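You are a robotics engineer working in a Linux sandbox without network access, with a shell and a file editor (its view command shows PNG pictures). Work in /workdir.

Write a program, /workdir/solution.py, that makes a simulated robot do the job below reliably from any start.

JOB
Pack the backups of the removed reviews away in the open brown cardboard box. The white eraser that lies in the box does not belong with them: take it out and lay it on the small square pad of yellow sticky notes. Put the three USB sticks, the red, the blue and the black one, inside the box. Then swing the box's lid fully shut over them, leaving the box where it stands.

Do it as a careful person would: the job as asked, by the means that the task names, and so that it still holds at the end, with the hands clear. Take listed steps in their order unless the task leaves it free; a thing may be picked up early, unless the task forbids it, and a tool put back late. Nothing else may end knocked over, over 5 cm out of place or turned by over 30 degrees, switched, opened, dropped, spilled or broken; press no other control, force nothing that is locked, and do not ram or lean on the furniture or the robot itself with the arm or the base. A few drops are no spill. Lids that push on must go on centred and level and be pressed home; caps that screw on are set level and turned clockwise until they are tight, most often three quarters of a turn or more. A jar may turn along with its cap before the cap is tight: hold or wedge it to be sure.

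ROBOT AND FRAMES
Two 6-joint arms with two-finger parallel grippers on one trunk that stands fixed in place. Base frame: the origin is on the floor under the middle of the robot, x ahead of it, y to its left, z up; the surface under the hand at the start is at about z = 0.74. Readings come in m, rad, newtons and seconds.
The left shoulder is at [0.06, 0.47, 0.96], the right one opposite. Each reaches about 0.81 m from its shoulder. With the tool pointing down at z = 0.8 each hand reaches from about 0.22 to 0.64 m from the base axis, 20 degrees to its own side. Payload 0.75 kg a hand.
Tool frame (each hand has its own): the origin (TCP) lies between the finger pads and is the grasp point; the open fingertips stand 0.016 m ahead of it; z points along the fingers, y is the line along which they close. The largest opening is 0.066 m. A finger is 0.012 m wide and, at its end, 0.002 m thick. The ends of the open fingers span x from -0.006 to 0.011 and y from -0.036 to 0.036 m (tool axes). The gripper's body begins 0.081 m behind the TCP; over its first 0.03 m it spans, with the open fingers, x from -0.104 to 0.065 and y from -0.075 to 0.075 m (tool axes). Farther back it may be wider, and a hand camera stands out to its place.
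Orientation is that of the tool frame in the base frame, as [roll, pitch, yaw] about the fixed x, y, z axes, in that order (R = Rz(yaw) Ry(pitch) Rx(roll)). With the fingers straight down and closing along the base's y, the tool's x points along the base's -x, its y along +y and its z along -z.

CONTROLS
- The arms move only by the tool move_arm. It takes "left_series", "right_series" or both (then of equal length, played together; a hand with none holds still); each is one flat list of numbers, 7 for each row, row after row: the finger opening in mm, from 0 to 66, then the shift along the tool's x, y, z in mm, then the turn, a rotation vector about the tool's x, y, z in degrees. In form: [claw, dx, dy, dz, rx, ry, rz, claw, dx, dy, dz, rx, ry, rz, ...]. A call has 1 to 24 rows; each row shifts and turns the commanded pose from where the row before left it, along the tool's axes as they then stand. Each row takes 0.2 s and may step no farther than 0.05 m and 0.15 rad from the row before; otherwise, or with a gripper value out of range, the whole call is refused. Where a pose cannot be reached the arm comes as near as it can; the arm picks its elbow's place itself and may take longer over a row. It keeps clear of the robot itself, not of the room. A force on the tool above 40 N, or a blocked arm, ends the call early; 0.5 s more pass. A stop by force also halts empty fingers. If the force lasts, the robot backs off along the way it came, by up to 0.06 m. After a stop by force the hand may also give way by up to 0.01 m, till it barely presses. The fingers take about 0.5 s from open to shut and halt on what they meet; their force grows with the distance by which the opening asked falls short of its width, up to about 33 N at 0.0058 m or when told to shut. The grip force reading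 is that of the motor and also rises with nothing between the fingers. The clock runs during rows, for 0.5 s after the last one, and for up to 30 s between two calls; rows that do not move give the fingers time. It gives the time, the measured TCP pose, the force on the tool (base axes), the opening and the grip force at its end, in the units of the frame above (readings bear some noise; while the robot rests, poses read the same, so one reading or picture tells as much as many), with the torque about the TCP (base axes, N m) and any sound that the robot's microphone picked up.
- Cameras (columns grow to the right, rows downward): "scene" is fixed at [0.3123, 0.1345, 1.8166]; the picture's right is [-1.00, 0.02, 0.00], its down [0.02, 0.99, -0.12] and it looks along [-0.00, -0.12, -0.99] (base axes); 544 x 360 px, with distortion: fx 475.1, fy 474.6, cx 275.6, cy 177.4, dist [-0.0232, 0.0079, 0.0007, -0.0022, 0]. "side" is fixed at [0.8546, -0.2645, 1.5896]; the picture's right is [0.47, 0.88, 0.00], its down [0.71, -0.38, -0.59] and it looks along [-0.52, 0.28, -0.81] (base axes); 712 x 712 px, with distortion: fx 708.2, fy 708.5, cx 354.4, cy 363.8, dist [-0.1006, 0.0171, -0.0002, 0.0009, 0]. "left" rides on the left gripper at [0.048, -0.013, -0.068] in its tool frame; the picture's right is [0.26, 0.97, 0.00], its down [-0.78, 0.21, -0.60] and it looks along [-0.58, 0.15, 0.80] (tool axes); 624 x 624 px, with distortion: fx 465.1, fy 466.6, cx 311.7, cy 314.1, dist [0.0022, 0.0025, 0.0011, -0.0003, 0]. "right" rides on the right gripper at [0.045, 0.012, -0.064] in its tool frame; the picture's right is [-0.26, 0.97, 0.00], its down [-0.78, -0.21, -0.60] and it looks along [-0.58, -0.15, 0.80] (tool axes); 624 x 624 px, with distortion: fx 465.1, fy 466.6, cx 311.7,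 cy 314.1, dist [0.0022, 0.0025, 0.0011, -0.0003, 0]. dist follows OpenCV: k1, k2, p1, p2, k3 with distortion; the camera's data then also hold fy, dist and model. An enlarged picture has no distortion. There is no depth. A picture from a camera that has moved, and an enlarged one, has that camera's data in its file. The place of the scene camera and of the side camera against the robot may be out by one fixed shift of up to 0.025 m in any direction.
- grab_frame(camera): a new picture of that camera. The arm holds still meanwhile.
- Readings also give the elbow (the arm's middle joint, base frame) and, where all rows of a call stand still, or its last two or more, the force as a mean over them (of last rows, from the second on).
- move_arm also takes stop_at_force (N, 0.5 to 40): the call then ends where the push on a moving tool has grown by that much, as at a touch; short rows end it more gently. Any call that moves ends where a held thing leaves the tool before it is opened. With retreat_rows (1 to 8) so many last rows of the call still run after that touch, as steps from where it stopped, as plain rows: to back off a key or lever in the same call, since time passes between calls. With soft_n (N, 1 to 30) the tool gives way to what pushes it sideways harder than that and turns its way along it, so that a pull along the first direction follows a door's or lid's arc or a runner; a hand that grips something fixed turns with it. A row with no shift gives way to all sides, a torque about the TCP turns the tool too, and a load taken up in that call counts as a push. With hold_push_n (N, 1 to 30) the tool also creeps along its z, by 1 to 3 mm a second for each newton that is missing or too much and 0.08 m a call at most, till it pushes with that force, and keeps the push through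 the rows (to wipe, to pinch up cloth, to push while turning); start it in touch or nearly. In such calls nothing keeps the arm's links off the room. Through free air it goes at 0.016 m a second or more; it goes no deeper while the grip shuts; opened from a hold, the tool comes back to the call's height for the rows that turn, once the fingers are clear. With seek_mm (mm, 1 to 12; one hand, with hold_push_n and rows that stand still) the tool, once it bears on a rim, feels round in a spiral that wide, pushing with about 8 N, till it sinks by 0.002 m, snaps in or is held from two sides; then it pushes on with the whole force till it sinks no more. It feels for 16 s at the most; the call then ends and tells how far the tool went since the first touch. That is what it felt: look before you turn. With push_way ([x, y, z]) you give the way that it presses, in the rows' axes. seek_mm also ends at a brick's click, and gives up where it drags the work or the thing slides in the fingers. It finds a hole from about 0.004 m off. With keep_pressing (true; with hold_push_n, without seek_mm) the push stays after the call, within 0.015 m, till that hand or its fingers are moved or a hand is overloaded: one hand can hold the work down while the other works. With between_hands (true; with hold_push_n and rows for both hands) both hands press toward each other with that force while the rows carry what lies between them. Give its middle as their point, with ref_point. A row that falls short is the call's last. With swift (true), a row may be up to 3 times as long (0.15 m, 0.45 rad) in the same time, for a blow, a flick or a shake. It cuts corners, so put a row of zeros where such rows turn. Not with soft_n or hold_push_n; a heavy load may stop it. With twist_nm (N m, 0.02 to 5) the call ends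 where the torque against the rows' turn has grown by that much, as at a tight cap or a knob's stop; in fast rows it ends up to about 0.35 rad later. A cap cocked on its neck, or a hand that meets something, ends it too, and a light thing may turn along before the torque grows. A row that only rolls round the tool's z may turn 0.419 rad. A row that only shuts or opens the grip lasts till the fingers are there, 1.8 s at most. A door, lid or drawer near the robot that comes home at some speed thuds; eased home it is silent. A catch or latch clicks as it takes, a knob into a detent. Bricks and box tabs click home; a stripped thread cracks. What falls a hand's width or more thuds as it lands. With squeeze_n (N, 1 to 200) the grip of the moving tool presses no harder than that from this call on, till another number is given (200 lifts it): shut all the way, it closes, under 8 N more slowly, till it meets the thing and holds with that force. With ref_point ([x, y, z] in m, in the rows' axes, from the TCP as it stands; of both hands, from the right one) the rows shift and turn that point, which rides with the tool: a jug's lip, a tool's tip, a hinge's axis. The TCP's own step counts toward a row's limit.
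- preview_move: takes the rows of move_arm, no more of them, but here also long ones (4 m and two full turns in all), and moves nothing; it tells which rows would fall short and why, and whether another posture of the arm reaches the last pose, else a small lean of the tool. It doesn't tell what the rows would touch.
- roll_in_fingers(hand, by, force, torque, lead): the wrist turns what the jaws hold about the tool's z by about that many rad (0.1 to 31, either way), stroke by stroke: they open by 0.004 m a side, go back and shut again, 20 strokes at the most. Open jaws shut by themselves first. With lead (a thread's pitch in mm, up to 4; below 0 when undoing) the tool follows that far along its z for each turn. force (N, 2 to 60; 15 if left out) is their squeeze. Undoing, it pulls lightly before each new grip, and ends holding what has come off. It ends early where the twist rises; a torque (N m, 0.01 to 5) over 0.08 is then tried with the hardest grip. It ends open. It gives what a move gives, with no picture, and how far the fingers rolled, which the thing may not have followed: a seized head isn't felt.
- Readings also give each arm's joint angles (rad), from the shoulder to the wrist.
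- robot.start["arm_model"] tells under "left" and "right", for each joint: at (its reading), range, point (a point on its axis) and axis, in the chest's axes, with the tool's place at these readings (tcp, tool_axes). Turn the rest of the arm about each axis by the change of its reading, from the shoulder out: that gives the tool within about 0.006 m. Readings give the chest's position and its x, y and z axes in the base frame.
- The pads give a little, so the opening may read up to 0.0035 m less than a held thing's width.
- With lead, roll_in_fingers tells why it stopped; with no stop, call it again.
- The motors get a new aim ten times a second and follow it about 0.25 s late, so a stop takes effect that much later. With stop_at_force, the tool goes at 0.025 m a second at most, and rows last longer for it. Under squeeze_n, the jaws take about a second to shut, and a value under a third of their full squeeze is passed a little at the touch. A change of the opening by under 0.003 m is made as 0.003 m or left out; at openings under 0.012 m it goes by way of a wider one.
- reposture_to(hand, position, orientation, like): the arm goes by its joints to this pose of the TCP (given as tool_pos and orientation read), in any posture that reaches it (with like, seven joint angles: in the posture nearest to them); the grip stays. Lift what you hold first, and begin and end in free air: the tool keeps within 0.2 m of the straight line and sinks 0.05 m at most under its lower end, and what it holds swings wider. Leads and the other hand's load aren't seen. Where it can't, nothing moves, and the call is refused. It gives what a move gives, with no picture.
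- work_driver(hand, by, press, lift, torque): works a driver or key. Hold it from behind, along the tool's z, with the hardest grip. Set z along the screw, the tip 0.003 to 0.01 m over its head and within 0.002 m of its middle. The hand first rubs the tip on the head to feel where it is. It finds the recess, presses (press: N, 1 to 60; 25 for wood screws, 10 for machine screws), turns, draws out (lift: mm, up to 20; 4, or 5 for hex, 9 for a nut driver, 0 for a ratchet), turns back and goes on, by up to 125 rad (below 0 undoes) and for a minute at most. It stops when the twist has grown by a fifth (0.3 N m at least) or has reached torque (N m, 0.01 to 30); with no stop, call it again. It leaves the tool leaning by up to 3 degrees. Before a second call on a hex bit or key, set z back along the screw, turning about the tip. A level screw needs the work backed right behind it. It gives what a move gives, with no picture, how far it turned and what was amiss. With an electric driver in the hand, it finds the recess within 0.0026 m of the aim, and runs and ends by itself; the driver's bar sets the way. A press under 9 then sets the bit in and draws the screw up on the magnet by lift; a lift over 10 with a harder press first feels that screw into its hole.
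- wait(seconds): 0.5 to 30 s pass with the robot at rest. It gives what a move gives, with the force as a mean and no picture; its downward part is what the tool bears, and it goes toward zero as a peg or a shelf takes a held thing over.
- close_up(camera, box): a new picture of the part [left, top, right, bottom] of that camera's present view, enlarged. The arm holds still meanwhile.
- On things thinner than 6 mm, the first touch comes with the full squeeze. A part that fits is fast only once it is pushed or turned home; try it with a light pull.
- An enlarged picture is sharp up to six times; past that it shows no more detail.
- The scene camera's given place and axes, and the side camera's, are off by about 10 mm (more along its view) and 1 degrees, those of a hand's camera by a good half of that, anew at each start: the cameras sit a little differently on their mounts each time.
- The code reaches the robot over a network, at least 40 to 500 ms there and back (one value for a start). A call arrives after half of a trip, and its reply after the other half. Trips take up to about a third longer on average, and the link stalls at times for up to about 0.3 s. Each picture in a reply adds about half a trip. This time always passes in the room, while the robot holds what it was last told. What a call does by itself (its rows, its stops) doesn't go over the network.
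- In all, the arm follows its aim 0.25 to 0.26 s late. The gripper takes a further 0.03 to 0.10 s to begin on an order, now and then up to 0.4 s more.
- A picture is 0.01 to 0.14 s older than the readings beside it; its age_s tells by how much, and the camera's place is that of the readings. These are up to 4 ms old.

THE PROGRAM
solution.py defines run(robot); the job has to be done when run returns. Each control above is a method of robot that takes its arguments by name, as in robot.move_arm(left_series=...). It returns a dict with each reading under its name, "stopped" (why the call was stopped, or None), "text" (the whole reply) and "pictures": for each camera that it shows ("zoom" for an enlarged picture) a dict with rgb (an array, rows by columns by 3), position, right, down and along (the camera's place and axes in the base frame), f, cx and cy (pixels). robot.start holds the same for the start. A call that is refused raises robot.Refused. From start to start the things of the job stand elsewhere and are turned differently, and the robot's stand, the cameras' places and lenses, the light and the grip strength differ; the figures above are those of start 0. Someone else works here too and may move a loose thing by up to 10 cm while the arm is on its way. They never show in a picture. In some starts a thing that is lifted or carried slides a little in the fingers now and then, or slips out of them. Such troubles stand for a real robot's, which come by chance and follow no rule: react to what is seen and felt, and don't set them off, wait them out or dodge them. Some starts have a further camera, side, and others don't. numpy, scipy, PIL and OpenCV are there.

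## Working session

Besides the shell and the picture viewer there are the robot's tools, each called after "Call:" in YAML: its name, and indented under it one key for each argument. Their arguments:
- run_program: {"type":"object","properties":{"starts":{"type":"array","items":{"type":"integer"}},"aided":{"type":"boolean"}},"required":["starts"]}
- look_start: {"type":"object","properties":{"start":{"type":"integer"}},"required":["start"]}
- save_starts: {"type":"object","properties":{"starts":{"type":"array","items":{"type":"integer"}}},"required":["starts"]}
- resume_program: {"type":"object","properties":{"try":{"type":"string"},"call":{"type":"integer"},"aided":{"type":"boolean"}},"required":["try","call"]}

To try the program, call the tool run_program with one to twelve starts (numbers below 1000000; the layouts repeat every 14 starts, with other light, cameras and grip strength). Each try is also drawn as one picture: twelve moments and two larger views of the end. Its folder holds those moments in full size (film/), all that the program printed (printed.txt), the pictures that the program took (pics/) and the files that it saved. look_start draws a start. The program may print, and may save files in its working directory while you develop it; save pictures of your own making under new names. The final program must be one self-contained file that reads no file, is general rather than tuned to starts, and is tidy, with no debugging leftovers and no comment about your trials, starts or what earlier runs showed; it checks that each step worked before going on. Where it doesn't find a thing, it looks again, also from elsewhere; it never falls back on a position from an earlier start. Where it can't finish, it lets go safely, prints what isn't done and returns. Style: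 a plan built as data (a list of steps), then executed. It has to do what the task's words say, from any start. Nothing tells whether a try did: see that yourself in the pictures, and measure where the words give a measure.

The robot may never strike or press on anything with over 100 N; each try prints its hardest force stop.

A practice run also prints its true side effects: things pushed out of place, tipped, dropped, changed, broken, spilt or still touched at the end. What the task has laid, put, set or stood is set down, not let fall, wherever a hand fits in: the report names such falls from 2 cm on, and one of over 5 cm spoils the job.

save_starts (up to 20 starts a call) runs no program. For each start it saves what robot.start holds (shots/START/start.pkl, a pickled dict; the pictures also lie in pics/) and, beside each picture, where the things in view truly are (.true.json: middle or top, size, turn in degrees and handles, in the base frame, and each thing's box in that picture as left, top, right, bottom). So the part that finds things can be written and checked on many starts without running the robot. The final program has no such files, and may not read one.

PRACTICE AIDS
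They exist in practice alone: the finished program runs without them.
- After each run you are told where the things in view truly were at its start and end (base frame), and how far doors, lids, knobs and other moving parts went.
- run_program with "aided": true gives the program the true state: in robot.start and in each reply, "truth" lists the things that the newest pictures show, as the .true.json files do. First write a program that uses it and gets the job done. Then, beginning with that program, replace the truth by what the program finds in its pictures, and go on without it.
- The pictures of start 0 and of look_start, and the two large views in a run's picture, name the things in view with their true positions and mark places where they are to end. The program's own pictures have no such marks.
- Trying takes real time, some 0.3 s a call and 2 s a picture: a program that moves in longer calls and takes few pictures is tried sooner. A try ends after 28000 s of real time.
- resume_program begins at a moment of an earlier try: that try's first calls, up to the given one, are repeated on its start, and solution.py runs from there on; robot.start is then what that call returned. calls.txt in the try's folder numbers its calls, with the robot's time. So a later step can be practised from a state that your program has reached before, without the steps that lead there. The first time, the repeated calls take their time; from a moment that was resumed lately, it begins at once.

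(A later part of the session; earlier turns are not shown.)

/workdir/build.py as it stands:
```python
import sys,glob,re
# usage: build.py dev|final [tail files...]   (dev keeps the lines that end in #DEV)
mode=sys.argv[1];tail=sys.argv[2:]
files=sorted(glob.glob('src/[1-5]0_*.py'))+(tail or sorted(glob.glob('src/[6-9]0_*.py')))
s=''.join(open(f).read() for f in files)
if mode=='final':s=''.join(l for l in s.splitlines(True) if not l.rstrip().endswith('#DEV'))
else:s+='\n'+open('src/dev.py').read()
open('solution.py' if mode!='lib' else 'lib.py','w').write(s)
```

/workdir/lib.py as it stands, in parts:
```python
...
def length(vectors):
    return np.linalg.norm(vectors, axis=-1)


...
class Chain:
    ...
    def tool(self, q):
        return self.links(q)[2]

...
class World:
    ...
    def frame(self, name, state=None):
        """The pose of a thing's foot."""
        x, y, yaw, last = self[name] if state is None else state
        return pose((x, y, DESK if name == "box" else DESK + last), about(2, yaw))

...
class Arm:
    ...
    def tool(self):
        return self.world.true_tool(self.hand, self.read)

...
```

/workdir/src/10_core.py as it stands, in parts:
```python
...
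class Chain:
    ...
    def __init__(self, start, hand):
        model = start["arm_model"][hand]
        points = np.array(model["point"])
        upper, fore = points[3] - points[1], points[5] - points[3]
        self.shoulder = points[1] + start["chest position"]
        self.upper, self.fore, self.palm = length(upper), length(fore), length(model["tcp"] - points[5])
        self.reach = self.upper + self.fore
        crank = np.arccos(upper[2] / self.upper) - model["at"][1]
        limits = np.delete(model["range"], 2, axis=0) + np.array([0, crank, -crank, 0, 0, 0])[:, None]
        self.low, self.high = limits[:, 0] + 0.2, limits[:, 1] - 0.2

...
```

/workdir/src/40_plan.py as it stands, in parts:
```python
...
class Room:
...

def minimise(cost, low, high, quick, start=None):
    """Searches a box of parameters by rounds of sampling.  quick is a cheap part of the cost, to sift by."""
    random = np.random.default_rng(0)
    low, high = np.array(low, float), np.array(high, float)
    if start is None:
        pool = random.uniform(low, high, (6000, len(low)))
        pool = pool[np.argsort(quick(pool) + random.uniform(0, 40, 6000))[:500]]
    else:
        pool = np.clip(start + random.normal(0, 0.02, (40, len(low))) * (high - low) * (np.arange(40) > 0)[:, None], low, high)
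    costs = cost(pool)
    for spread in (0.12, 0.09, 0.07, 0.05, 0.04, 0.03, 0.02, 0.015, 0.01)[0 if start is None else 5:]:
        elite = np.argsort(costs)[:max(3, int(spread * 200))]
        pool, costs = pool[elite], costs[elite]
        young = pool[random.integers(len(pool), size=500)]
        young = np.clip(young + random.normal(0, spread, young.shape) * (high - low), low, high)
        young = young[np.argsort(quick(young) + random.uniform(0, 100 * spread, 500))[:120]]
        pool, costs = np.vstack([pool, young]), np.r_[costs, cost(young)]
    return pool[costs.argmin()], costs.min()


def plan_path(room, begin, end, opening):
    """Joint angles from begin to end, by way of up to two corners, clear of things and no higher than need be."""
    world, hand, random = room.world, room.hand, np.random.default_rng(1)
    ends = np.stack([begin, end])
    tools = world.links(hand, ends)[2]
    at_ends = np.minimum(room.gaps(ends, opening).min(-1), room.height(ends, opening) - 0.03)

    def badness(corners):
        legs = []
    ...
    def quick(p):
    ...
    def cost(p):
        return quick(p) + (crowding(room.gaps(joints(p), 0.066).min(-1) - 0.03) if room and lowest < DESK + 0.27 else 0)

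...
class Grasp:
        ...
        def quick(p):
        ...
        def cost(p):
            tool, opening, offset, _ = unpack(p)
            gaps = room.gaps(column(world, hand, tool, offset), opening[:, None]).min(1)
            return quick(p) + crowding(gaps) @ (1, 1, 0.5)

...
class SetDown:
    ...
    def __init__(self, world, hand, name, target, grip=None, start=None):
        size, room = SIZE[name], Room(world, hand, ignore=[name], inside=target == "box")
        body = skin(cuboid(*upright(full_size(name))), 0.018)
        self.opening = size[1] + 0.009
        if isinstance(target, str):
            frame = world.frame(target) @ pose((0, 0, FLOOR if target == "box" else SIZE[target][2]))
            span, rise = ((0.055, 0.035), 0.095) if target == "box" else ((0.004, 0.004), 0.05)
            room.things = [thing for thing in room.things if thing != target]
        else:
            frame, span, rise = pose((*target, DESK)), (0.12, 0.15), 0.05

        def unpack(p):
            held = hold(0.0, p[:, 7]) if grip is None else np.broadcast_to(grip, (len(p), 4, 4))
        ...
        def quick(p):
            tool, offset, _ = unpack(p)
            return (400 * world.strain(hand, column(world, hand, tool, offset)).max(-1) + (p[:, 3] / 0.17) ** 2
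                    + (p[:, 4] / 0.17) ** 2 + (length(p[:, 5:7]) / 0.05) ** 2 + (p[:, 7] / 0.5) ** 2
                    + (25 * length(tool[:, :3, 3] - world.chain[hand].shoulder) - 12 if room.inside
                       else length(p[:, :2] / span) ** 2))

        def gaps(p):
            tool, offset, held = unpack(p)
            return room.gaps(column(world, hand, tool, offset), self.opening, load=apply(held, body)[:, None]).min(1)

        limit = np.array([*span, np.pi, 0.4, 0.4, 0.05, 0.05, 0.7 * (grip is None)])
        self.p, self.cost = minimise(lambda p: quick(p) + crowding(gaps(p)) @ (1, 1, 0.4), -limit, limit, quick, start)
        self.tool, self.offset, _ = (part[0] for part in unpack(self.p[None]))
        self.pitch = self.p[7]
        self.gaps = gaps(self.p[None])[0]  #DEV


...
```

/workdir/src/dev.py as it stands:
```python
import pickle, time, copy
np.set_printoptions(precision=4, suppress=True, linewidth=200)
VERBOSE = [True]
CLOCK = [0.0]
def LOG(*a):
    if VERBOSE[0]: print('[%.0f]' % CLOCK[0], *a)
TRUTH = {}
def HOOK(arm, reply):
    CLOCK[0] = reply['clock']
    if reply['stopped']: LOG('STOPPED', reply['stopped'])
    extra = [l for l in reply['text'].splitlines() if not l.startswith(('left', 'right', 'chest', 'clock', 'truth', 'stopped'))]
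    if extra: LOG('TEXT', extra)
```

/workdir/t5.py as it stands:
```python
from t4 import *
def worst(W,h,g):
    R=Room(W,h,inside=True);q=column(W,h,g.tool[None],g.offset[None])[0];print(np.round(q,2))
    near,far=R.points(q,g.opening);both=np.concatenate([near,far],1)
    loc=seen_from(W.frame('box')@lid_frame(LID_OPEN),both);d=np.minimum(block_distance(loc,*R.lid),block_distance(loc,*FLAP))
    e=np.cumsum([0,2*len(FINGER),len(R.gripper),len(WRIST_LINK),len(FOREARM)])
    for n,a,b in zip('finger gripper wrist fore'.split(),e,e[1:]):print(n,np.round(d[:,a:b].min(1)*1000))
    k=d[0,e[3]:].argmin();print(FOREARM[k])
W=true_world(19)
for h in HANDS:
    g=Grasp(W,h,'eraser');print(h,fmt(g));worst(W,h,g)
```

View /workdir/v/a.png

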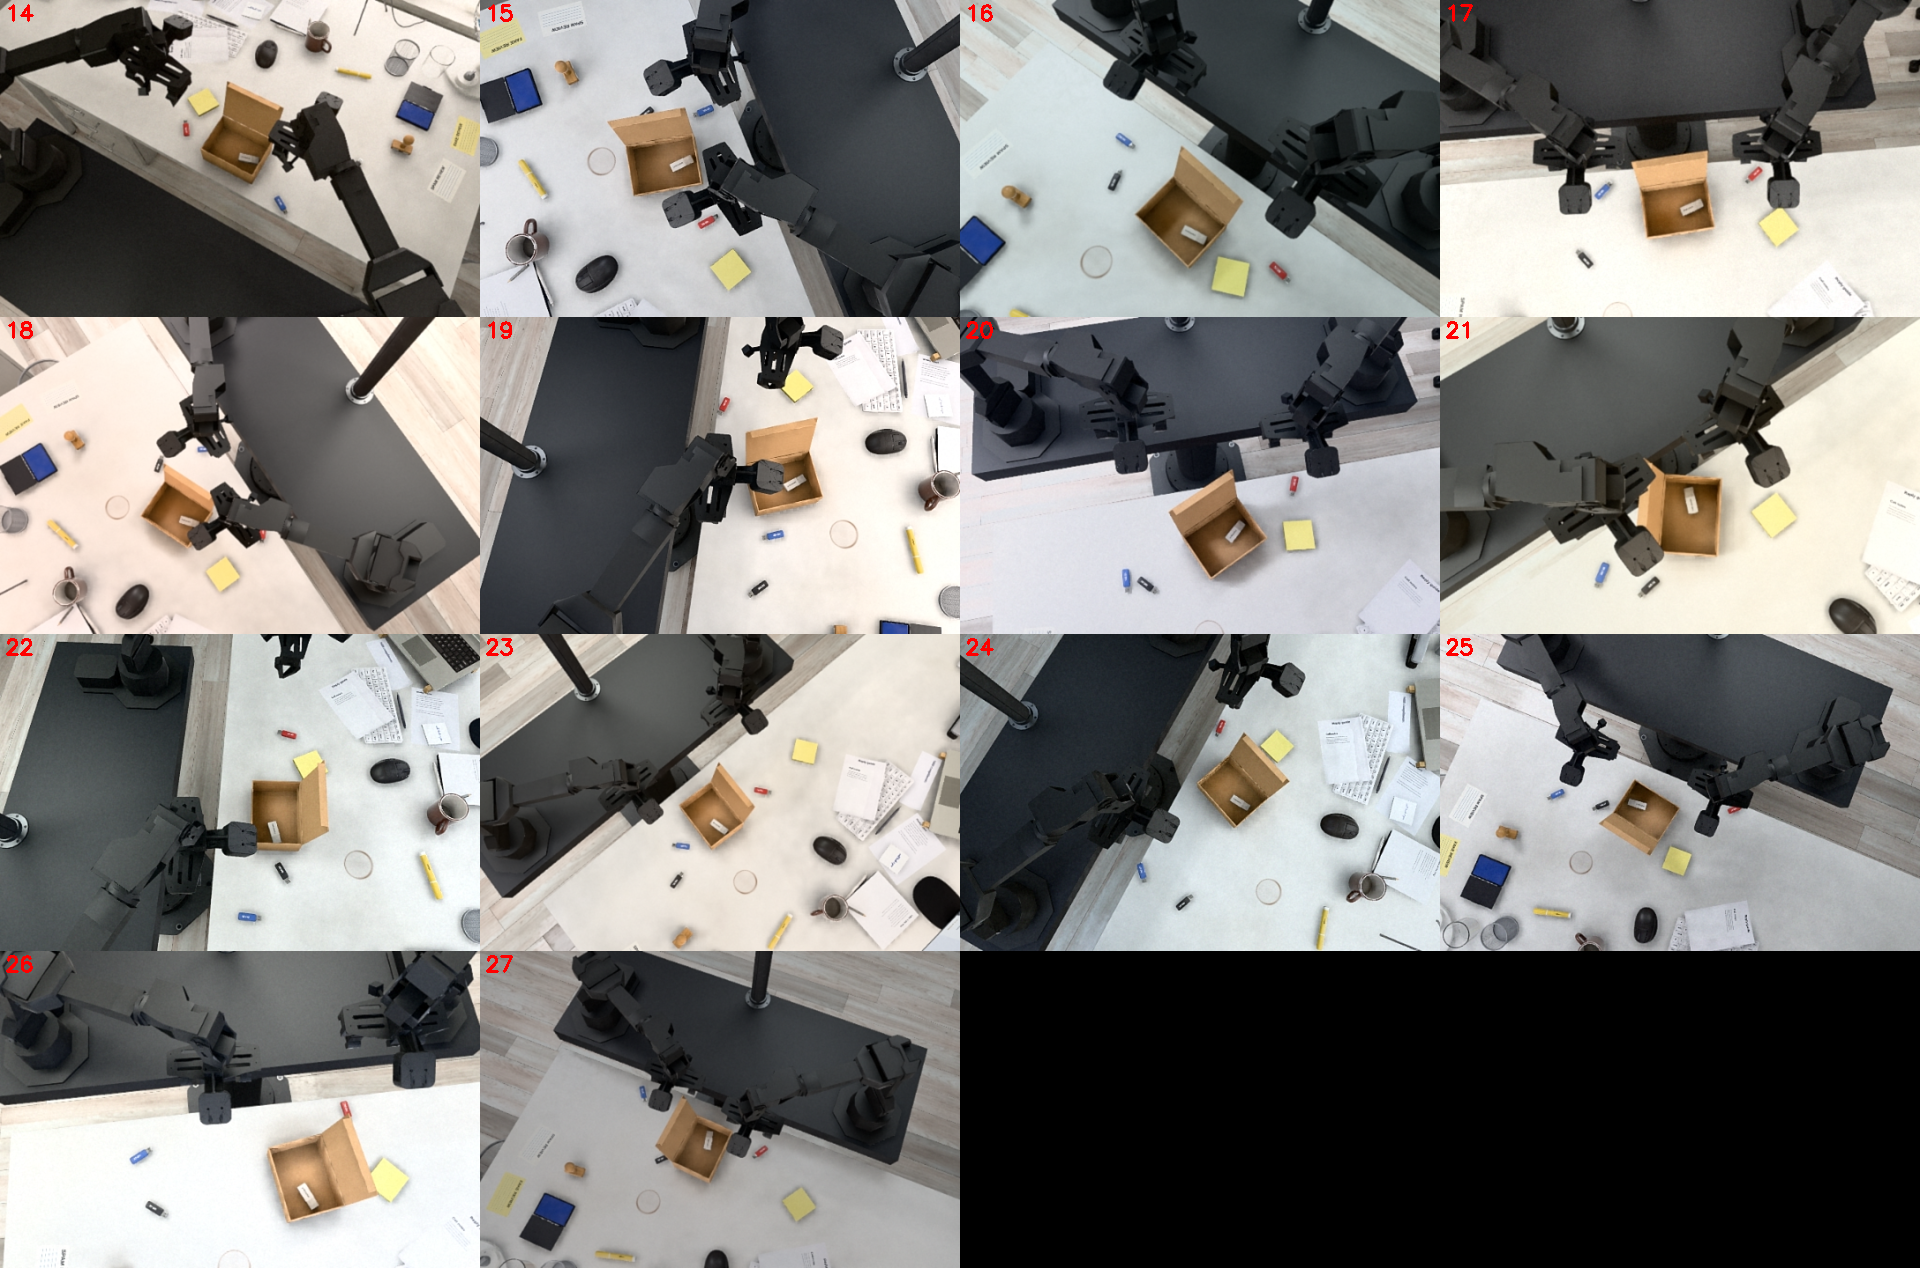

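```bash
cd /workdir && python3 - <<'E'
s=open('/workdir/src/40_plan.py').read()
a=s.index('def minimise');b=s.index('def plan_path')
s=s[:a]+'''def minimise(cost, low, high, quick, start=None):
    """Searches a box of parameters by differential evolution.  quick is a cheap part of the cost, to sift by."""
    random = np.random.default_rng(0)
    low, high = np.array(low, float), np.array(high, float)
    if start is None:
        pool = random.uniform(low, high, (8000, len(low)))
        pool = pool[np.argsort(quick(pool) + random.uniform(0, 40, 8000))[:500]]
    else:
        pool = np.clip(start + random.normal(0, 0.03, (30, len(low))) * (high - low) * (np.arange(30) > 0)[:, None], low, high)
    costs = cost(pool)
    for count in np.linspace(70, 20, 70).astype(int)[0 if start is None else 55:]:
        order = np.argsort(costs)[:count]
        pool, costs = pool[order], costs[order]
        leader, one, other = (pool[random.integers(n, size=count)] for n in (count // 4, count, count))
        young = pool + random.uniform(0.4, 0.9, (count, 1)) * (leader - pool + one - other) * (random.random(pool.shape) < 0.85)
        young = np.where(young < low, (pool + low) / 2, np.where(young > high, (pool + high) / 2, young))
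        hopeful = np.flatnonzero(quick(young) < costs)
        if len(hopeful):
            young_costs = cost(young[hopeful])
            better = young_costs < costs[hopeful]
            pool[hopeful[better]], costs[hopeful[better]] = young[hopeful[better]], young_costs[better]
    return pool[costs.argmin()], costs.min()


'''+s[b:]
s=s.replace('(25 * length(tool[:, :3, 3] - world.chain[hand].shoulder) - 12 if room.inside','(25 * (length(tool[:, :3, 3] - shoulder) - length(frame[:3, 3] - shoulder)) + 1.5 if room.inside')
s=s.replace('''        self.opening = size[1] + 0.009
''','''        self.opening, shoulder = size[1] + 0.009, world.chain[hand].shoulder
''')
s=s.replace('limit = np.array([*span, np.pi, 0.4','limit = np.array([*span, 4.0, 0.4')
open('/workdir/src/40_plan.py','w').write(s)
E
python3 build.py lib /dev/null && python3 t5.py; python3 t4.py 15 16 18 19 22 27 | grep -v "^lid"
```

```text
left cost 24.6 gaps [ 5  1 58] p [ 0.406  0.019 -0.     0.321  0.208  0.175  0.013 -0.013  0.012]
[[-0.92  1.22  0.73  0.28  1.1   1.14]
 [-0.92  1.17  0.76  0.28  1.12  1.15]
 [-0.92  1.09  0.8   0.27  1.16  1.16]
 [-0.92  1.    0.82  0.27  1.23  1.17]]
finger [19. 19. 22. 26.]
gripper [1. 2. 6. 1.]
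wrist [53. 51. 43. 53.]
fore [14. 26. 52. 86.]
[ 0.025  -0.016  -0.0921]
right cost 15.1 gaps [ 3  7 30] p [-0.554 -0.014  0.    -0.088 -0.512  0.026  0.008  0.005  0.   ]
[[ 0.96  1.22  0.8  -0.29  0.66  0.61]
 [ 0.96  1.18  0.8  -0.28  0.7   0.59]
 [ 0.95  1.13  0.78 -0.26  0.76  0.56]
 [ 0.95  1.08  0.73 -0.23  0.86  0.53]]
finger [31. 33. 43. 54.]
gripper [ 7. 12. 22. 22.]
wrist [57. 62. 62. 67.]
fore [ 68.  71.  84. 100.]
[-0.025  0.032  0.015]
202 418 130 206
== 15 [0.46   0.007  2.9496 1.8326]
eraser left 2.3s ideal 0.0 pitch 0.00
    G cost 9.8 gaps [ 7  8 66] p [ 0.473 -0.002 -0.    -0.272  0.019 -0.139  0.014  0.003  0.013]
    S cost 0.0 gaps [99 99 74] p [ 0.   -0.    1.77  0.   -0.    0.    0.    0.  ]
red stick left 2.3s ideal 2.1 pitch 0.10
    G cost 0.9 gaps [31 99 60] p [ 0.89   0.    -0.     0.     0.098 -0.012  0.03  -0.     0.001]
    S cost 2.1 gaps [17 25 71] p [ 0.023 -0.003 -1.572  0.047 -0.019 -0.001 -0.002  0.   ]
blue stick right 2.5s ideal 17.2 pitch -0.64
    G cost 4.6 gaps [45 15 11] p [-0.227  0.004 -0.    -0.064 -0.493  0.085  0.03  -0.    -0.014]
    S cost 20.4 gaps [ 7  5 -3] p [ 0.014 -0.002 -2.115  0.206 -0.112  0.002  0.003  0.   ]
black stick right 2.3s ideal 21.5 pitch -0.69
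    G cost 3.8 gaps [33 16 27] p [-0.337 -0.002 -0.    -0.074 -0.493 -0.003  0.03  -0.011 -0.017]
    S cost 22.7 gaps [ 7  4 -4] p [ 0.012 -0.012 -2.05   0.195 -0.133  0.005 -0.006  0.   ]
== 16 [0.427  0.039  1.4661 1.8326]
eraser left 2.7s ideal 0.2 pitch 0.09
    G cost 9.9 gaps [ 7  8 66] p [ 0.405 -0.003 -0.    -0.262  0.044 -0.135  0.014  0.013 -0.002]
    S cost 0.2 gaps [38 62 65] p [-0.    -0.    -2.157  0.02  -0.001 -0.    -0.     0.   ]
red stick left 2.6s ideal 2.5 pitch 0.06
    G cost 0.6 gaps [99 99 51] p [-0.053  0.     0.     0.     0.054  0.     0.03   0.     0.   ]
    S cost 2.6 gaps [17 19 69] p [ 0.013  0.009 -1.067  0.037  0.026  0.003 -0.001  0.   ]
blue stick right 2.4s ideal 8.6 pitch -0.34
    G cost 1.0 gaps [54 61 43] p [ 0.272 -0.    -0.     0.    -0.292  0.005  0.03   0.    -0.   ]
    S cost 8.4 gaps [6 9 9] p [-0.012 -0.015 -0.812  0.016  0.125 -0.005  0.003  0.   ]
black stick right 2.4s ideal 16.1 pitch -0.26
    G cost 0.8 gaps [99 90 47] p [-0.307 -0.    -0.     0.    -0.228  0.     0.03   0.     0.   ]
    S cost 17.2 gaps [ 6  9 -3] p [-0.012 -0.013 -0.808 -0.037  0.137  0.     0.     0.   ]
== 18 [0.47   0.008  1.9897 1.8326]
eraser left 2.3s ideal 0.0 pitch 0.01
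    G cost 10.7 gaps [ 7  8 61] p [ 0.113 -0.003  0.    -0.291 -0.111 -0.129  0.015  0.012  0.004]
    S cost 0.0 gaps [83 99 67] p [-0.     0.     1.02  -0.    -0.001  0.    -0.     0.   ]
red stick left 2.1s ideal 4.9 pitch -0.08
    G cost 1.4 gaps [92 86 15] p [-0.605  0.002 -0.    -0.032  0.021  0.023  0.03   0.001 -0.001]
    S cost 4.9 gaps [10 18 64] p [ 0.02  -0.014 -1.572 -0.061 -0.175  0.002 -0.002  0.   ]
blue stick right 2.6s ideal 16.5 pitch -0.48
    G cost 1.5 gaps [62 37 32] p [-0.744  0.    -0.    -0.    -0.429 -0.006  0.03  -0.008  0.003]
    S cost 17.9 gaps [ 5  2 13] p [-0.023 -0.011 -1.992  0.207  0.227  0.002  0.001  0.   ]
black stick right 2.7s ideal 26.3 pitch -0.62
    G cost 3.1 gaps [45 25 40] p [ 0.378  0.001  0.    -0.034 -0.354  0.029  0.03   0.    -0.002]
    S cost 30.3 gaps [ 4  1 -4] p [-0.024 -0.01  -2.013  0.129  0.217 -0.001  0.001  0.   ]
== 19 [0.44   0.038  0.3491 1.8326]
eraser left 2.2s ideal 0.0 pitch 0.00
    G cost 25.0 gaps [ 4  1 59] p [ 0.08   0.018 -0.001  0.329  0.196  0.171  0.015 -0.018  0.003]
    S cost 0.0 gaps [99 99 77] p [-0.     0.     3.029 -0.001 -0.    -0.    -0.     0.   ]
red stick left 2.5s ideal 3.0 pitch 0.01
    G cost 6.1 gaps [99 99  8] p [ 0.566  0.004  0.002 -0.33   0.24   0.088  0.03   0.005 -0.004]
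    S cost 4.3 gaps [17 16 75] p [-0.025  0.008 -1.064 -0.215 -0.027  0.001 -0.002  0.   ]
blue stick right 2.0s ideal 16.0 pitch -0.20
    G cost 2.2 gaps [15 92 52] p [ 0.296 -0.     0.     0.019 -0.176  0.05   0.025  0.001 -0.003]
    S cost 14.0 gaps [ 4 15  1] p [-0.033 -0.012  3.104  0.309 -0.092  0.027  0.01   0.   ]
black stick right 2.0s ideal 15.6 pitch 0.47
    G cost 1.2 gaps [88 99 37] p [ 0.788 -0.    -0.    -0.     0.395  0.     0.03  -0.    -0.   ]
    S cost 13.7 gaps [10 29 -3] p [-0.019  0.002 -1.665 -0.178  0.135  0.    -0.004  0.   ]
== 22 [ 0.446   0.092  -1.5533  1.8326]
eraser left 2.7s ideal 0.2 pitch 0.07
    G cost 9.8 gaps [ 7  8 63] p [ 0.511 -0.002  0.    -0.25   0.074 -0.134  0.013 -0.013 -0.002]
    S cost 0.2 gaps [52 49 77] p [-0.     0.     2.948  0.008  0.008  0.004  0.003  0.   ]
red stick left 2.9s ideal 2.0 pitch 0.11
    G cost 0.7 gaps [99 99 47] p [ 0.27  -0.     0.    -0.     0.095 -0.001  0.03   0.     0.   ]
    S cost 2.1 gaps [18 22 71] p [-0.025 -0.004 -1.571  0.021 -0.016  0.     0.     0.   ]
blue stick right 2.1s ideal 23.0 pitch -0.70
    G cost 2.6 gaps [45 35 23] p [ 0.947 -0.001 -0.    -0.074 -0.562 -0.043  0.03  -0.003 -0.002]
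    S cost 26.5 gaps [-2 31 23] p [ 0.044 -0.004 -3.245  0.285 -0.298  0.003 -0.008  0.   ]
black stick right 2.2s ideal 36.7 pitch -0.69
    G cost 2.0 gaps [97 99 22] p [-0.832 -0.     0.     0.    -0.567  0.004  0.03  -0.    -0.   ]
    S cost 35.7 gaps [-2 23 -2] p [ 0.02  -0.025  1.805  0.23   0.275  0.018 -0.017  0.   ]
== 27 [0.355  0.027  3.0892 1.8326]
eraser left 2.4s ideal 0.0 pitch 0.00
    G cost 9.9 gaps [ 7  8 44] p [ 0.187 -0.002  0.    -0.265  0.037 -0.132  0.014  0.001  0.013]
    S cost 0.0 gaps [99 99 75] p [-0.     0.     1.038  0.    -0.     0.    -0.     0.   ]
red stick left 2.9s ideal 2.1 pitch 0.09
    G cost 1.2 gaps [29 99 22] p [-0.718  0.001 -0.    -0.     0.098 -0.02   0.03   0.001  0.001]
    S cost 2.1 gaps [18 22 47] p [ 0.024 -0.003 -1.571  0.017  0.012  0.     0.     0.   ]
blue stick right 2.5s ideal 4.7 pitch -0.08
    G cost 8.4 gaps [26 10 55] p [ 0.785  0.013  0.002  0.093  0.259  0.116  0.03   0.009 -0.019]
    S cost 6.4 gaps [13 11 15] p [-0.029  0.006 -0.868 -0.134 -0.176 -0.004  0.001  0.   ]
black stick right 2.8s ideal 8.6 pitch -0.04
    G cost 4.9 gaps [99 66  9] p [-0.291  0.01  -0.001 -0.     0.268  0.057  0.03   0.001 -0.004]
    S cost 9.6 gaps [24 14  2] p [ 0.004 -0.    -1.522 -0.287 -0.124 -0.     0.003  0.   ]
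```

```bash
cd /workdir && python3 - <<'E'
import pickle,numpy as np
st=pickle.load(open('shots/14/start.pkl','rb'))
print(np.array(st['arm_model']['left']['range']).round(3).tolist(), st['arm_model']['left']['at'])
print(np.array(st['arm_model']['right']['range']).round(3).tolist())
s=open('/workdir/src/10_core.py').read()
s=s.replace("self.low, self.high = limits[:, 0] + 0.2, limits[:, 1] - 0.2","spare = np.array([0.2, 0.05, 0.1, 0.2, 0.1, 0.15])\n        self.low, self.high = limits[:, 0] + spare, limits[:, 1] - spare")
open('/workdir/src/10_core.py','w').write(s)
E
python3 build.py lib /dev/null && python3 t5.py; (python3 t4.py 15 16 17 18 19 | grep -v "^lid" > v/o1.txt &  python3 t4.py 20 22 24 26 | grep -v "^lid" > v/o2.txt; wait); cat v/o1.txt v/o2.txt | grep -v "ideal" | cut -c1-110
```

```text
[[-3.054, 3.054], [-1.815, 1.222], [0.0, 0.0], [0.035, 3.107], [-3.054, 3.054], [-1.833, 2.199], [-3.054, 3.054]] [0.86743, 0.08762, 0.0, 1.29783, 0.00087, 1.7668, 0.86533]
[[-3.054, 3.054], [-1.815, 1.222], [0.0, 0.0], [0.035, 3.107], [-3.054, 3.054], [-1.833, 2.199], [-3.054, 3.054]]
left cost 11.3 gaps [ 7  5 46] p [-0.69  -0.004  0.    -0.174 -0.308  0.063  0.012 -0.001 -0.007]
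[[-0.9   1.34  0.5   0.33  1.31 -1.43]
 [-0.9   1.31  0.48  0.32  1.35 -1.42]
 [-0.9   1.28  0.43  0.32  1.43 -1.39]
 [-0.91  1.27  0.31  0.31  1.56 -1.36]]
finger [26. 30. 41. 54.]
gripper [ 5. 11. 22. 22.]
wrist [62. 67. 63. 78.]
fore [ 5. 15. 39. 67.]
[ 0.025 -0.016 -0.11 ]
right cost 10.6 gaps [ 5  8 42] p [-0.822 -0.001  0.    -0.138 -0.38   0.087  0.01   0.003 -0.008]
[[ 0.92  1.37  0.45 -0.1   0.95  0.49]
 [ 0.92  1.33  0.46 -0.1   0.97  0.48]
 [ 0.91  1.27  0.46 -0.09  1.03  0.47]
 [ 0.91  1.22  0.42 -0.08  1.12  0.45]]
finger [29. 33. 45. 59.]
gripper [ 8. 15. 26. 27.]
wrist [59. 66. 64. 78.]
fore [ 74.  80.  88. 110.]
[-0.025  0.032  0.015]
202 418 130 206
== 15 [0.46   0.007  2.9496 1.8326]
    G cost 9.8 gaps [ 7  8 66] p [ 0.343 -0.002  0.    -0.267  0.029 -0.137  0.014  0.002  0.013]
    S cost 0.0 gaps [99 99 75] p [-0.    -0.     1.773  0.    -0.    -0.     0.     0.   ]
    G cost 0.9 gaps [32 99 60] p [ 0.681  0.    -0.     0.     0.11  -0.012  0.03   0.     0.001]
    S cost 2.0 gaps [18 23 71] p [ 0.025 -0.003 -1.571  0.019  0.014  0.    -0.     0.   ]
    G cost 3.7 gaps [39 16 16] p [-0.282  0.001 -0.    -0.121 -0.372  0.089  0.03   0.    -0.01 ]
    S cost 10.5 gaps [12  6  6] p [-0.01  -0.006 -1.896  0.184 -0.172 -0.003 -0.008  0.   ]
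    G cost 2.7 gaps [39 18 33] p [-0.668 -0.003 -0.    -0.042 -0.439  0.041  0.03  -0.011 -0.017]
    S cost 13.4 gaps [16  8  0] p [ 0.01  -0.006 -1.926  0.306 -0.108 -0.01   0.     0.   ]
== 16 [0.427  0.039  1.4661 1.8326]
    G cost 9.8 gaps [ 7  8 65] p [ 0.367 -0.003  0.    -0.241  0.096 -0.133  0.013  0.013 -0.001]
    S cost 0.2 gaps [43 65 64] p [-0.    -0.    -2.147  0.014 -0.001  0.001  0.001  0.   ]
    G cost 0.7 gaps [99 99 52] p [-0.909  0.    -0.     0.     0.121  0.     0.03   0.     0.   ]
    S cost 2.3 gaps [19 22 70] p [ 0.024  0.    -1.576  0.027  0.022 -0.     0.001  0.   ]
    G cost 0.7 gaps [45 61 59] p [ 0.447 -0.    -0.     0.    -0.041  0.006  0.03   0.    -0.   ]
    S cost 4.2 gaps [12 15 18] p [-0.021 -0.014 -1.566  0.009  0.121 -0.002 -0.003  0.   ]
    G cost 0.6 gaps [99 99 58] p [ 0.368  0.     0.    -0.    -0.    -0.     0.03   0.     0.   ]
    S cost 11.3 gaps [11 14 -1] p [-0.021 -0.009 -1.577  0.     0.127  0.004 -0.011  0.   ]
== 17 [0.413  0.051  1.6406 1.8326]
    G cost 9.9 gaps [ 7  8 61] p [-0.774  0.002  0.    -0.261 -0.044  0.135  0.014  0.013  0.001]
    S cost 0.0 gaps [99 99 71] p [-0.    -0.     3.318  0.001 -0.    -0.    -0.     0.   ]
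    G cost 0.8 gaps [99 88 32] p [ 0.512 -0.     0.    -0.012  0.111  0.004  0.03   0.     0.   ]
    S cost 2.2 gaps [20 22 71] p [ 0.023 -0.    -1.57   0.037  0.022  0.    -0.001  0.   ]
    G cost 1.0 gaps [45 36 58] p [ 0.332  0.001  0.    -0.02  -0.032  0.007  0.03  -0.    -0.   ]
    S cost 5.2 gaps [11 13 18] p [-0.021 -0.015 -1.571 -0.04   0.141 -0.004 -0.004  0.   ]
    G cost 0.6 gaps [99 99 56] p [ 0.627 -0.    -0.     0.    -0.061  0.     0.03   0.     0.   ]
    S cost 12.5 gaps [10 12 -2] p [-0.021 -0.014 -1.572 -0.001  0.14  -0.01  -0.007  0.   ]
== 18 [0.47   0.008  1.9897 1.8326]
    G cost 10.0 gaps [ 7  8 67] p [ 0.36  -0.002 -0.    -0.277  0.006 -0.128  0.014  0.009  0.01 ]
    S cost 0.0 gaps [89 99 73] p [-0.     0.     3.902  0.002  0.    -0.    -0.     0.   ]
    G cost 1.0 gaps [95 90 19] p [-0.368  0.001 -0.    -0.018  0.092  0.014  0.03   0.001 -0.001]
    S cost 2.6 gaps [16 22 70] p [ 0.021 -0.008 -1.565 -0.026 -0.069 -0.003  0.001  0.   ]
    G cost 1.4 gaps [68 39 21] p [-0.554 -0.001  0.    -0.007 -0.342 -0.002  0.03  -0.007  0.004]
    S cost 10.9 gaps [11  4 15] p [-0.018 -0.012 -1.569  0.196  0.177 -0.007 -0.005  0.   ]
    G cost 2.3 gaps [45 24 40] p [ 0.341  0.     0.    -0.039 -0.353  0.025  0.03   0.    -0.002]
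    S cost 20.2 gaps [11  6 -3] p [-0.013  0.002 -1.975  0.301  0.162 -0.002 -0.004  0.   ]
== 19 [0.44   0.038  0.3491 1.8326]
    G cost 12.5 gaps [ 7  4 54] p [-0.358 -0.006  0.    -0.218 -0.181  0.066  0.014 -0.018 -0.013]
    S cost 0.0 gaps [99 99 61] p [-0.    -0.     0.294  0.001 -0.    -0.     0.     0.   ]
    G cost 6.4 gaps [99 99  8] p [ 0.904  0.005  0.002 -0.33   0.226  0.091  0.03   0.005 -0.004]
    S cost 3.3 gaps [18 16 75] p [-0.021  0.007 -1.571 -0.119  0.045  0.    -0.001  0.   ]
    G cost 2.1 gaps [15 92 65] p [-0.65  -0.     0.     0.025  0.149 -0.048  0.025  0.002 -0.003]
    S cost 5.3 gaps [12 31 10] p [ 0.022 -0.006 -1.575  0.029  0.196 -0.001 -0.001  0.   ]
    G cost 0.7 gaps [99 99 67] p [ 0.799 -0.    -0.    -0.     0.171  0.     0.03  -0.    -0.   ]
    S cost 6.8 gaps [17 26  0] p [-0.025 -0.002 -1.571 -0.    -0.    -0.001 -0.001  0.   ]
202 418 130 206
== 20 [0.444  0.008  2.0071 1.8326]
    G cost 9.9 gaps [ 7  8 66] p [ 0.401 -0.002  0.    -0.264  0.038 -0.133  0.014  0.011  0.007]
    S cost 0.0 gaps [63 99 75] p [ 0.    -0.    -0.968  0.003  0.001  0.     0.     0.   ]
    G cost 0.7 gaps [56 81 66] p [-0.455 -0.     0.     0.     0.117 -0.001  0.03   0.     0.   ]
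    S cost 2.1 gaps [19 23 71] p [ 0.024 -0.001 -1.57   0.033  0.017 -0.     0.001  0.   ]
    G cost 1.1 gaps [60 63 19] p [ 0.3   -0.002  0.     0.015 -0.166 -0.002  0.03   0.    -0.   ]
    S cost 6.9 gaps [13  6 18] p [-0.02  -0.011 -1.561  0.075  0.114 -0.004  0.002  0.   ]
    G cost 0.6 gaps [99 99 55] p [ 0.527 -0.    -0.     0.    -0.091 -0.     0.03  -0.    -0.   ]
    S cost 14.3 gaps [12  5 -1] p [-0.021 -0.009 -1.557  0.     0.111 -0.005 -0.002  0.   ]
== 22 [ 0.446   0.092  -1.5533  1.8326]
    G cost 9.8 gaps [ 7  8 63] p [ 0.429 -0.002  0.    -0.247  0.079 -0.135  0.013 -0.013  0.   ]
    S cost 0.2 gaps [52 49 77] p [-0.     0.     2.953  0.009  0.008  0.004  0.003  0.   ]
    G cost 0.7 gaps [99 99 47] p [ 0.628 -0.     0.    -0.     0.091 -0.001  0.03  -0.     0.   ]
    S cost 2.1 gaps [18 22 71] p [-0.025 -0.005 -1.571  0.02  -0.017 -0.     0.     0.   ]
    G cost 1.8 gaps [37 31 31] p [ 0.638 -0.001  0.     0.    -0.46  -0.018  0.03  -0.001 -0.001]
    S cost 9.6 gaps [ 4 17 21] p [ 0.042 -0.006 -3.217  0.247 -0.142 -0.018  0.004  0.   ]
    G cost 1.6 gaps [97 99 29] p [-0.545 -0.     0.    -0.    -0.486  0.002  0.03  -0.    -0.   ]
    S cost 20.3 gaps [ 4 19 -3] p [ 0.041 -0.003 -3.195  0.289 -0.206 -0.017 -0.006  0.   ]
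== 24 [ 0.437   0.091  -0.3665  1.8326]
    G cost 9.9 gaps [ 7  8 66] p [ 0.604 -0.002 -0.    -0.262  0.044 -0.133  0.014 -0.006 -0.011]
    S cost 0.0 gaps [99 68 75] p [-0.    -0.    -1.205  0.002  0.001  0.001  0.002  0.   ]
    G cost 1.0 gaps [60 50 23] p [ 0.615  0.     0.    -0.015  0.136  0.008  0.03   0.     0.003]
    S cost 2.1 gaps [19 23 70] p [-0.024 -0.    -1.568  0.019 -0.018  0.     0.     0.   ]
    G cost 2.1 gaps [99 99 21] p [ 0.55   0.    -0.     0.    -0.567  0.004  0.03   0.     0.   ]
    S cost 18.9 gaps [ 2 26 -1] p [-0.041 -0.023  1.579  0.297 -0.004 -0.001 -0.002  0.   ]
    G cost 1.9 gaps [99 99 22] p [ 0.468 -0.     0.    -0.    -0.552  0.003  0.03  -0.     0.   ]
    S cost 21.4 gaps [-1 33  4] p [ 0.004 -0.026  1.562  0.255 -0.031 -0.012  0.001  0.   ]
== 26 [0.443  0.114  0.1571 1.8326]
    G cost 9.9 gaps [ 7  8 66] p [ 0.151 -0.002  0.    -0.257  0.06  -0.128  0.013  0.005 -0.012]
    S cost 0.1 gaps [89 58 76] p [-0.     0.     2.986  0.004  0.002 -0.     0.003  0.   ]
    G cost 1.9 gaps [39 21 17] p [-0.697 -0.001  0.    -0.082  0.069 -0.003  0.03  -0.002  0.   ]
    S cost 2.4 gaps [21 20 72] p [-0.022 -0.002 -1.572  0.057 -0.02  -0.     0.     0.   ]
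    G cost 1.8 gaps [99 99 24] p [-0.568  0.    -0.     0.     0.492  0.     0.03  -0.    -0.   ]
    S cost 31.1 gaps [-1 48 -3] p [-0.029 -0.013 -1.645 -0.181  0.194 -0.009 -0.013  0.   ]
    G cost 2.0 gaps [99 99 21] p [ 0.056 -0.     0.     0.     0.511  0.     0.03  -0.     0.   ]
    S cost 31.3 gaps [-1 25 -4] p [-0.037 -0.002 -2.986 -0.208 -0.244  0.007 -0.008  0.   ]
```

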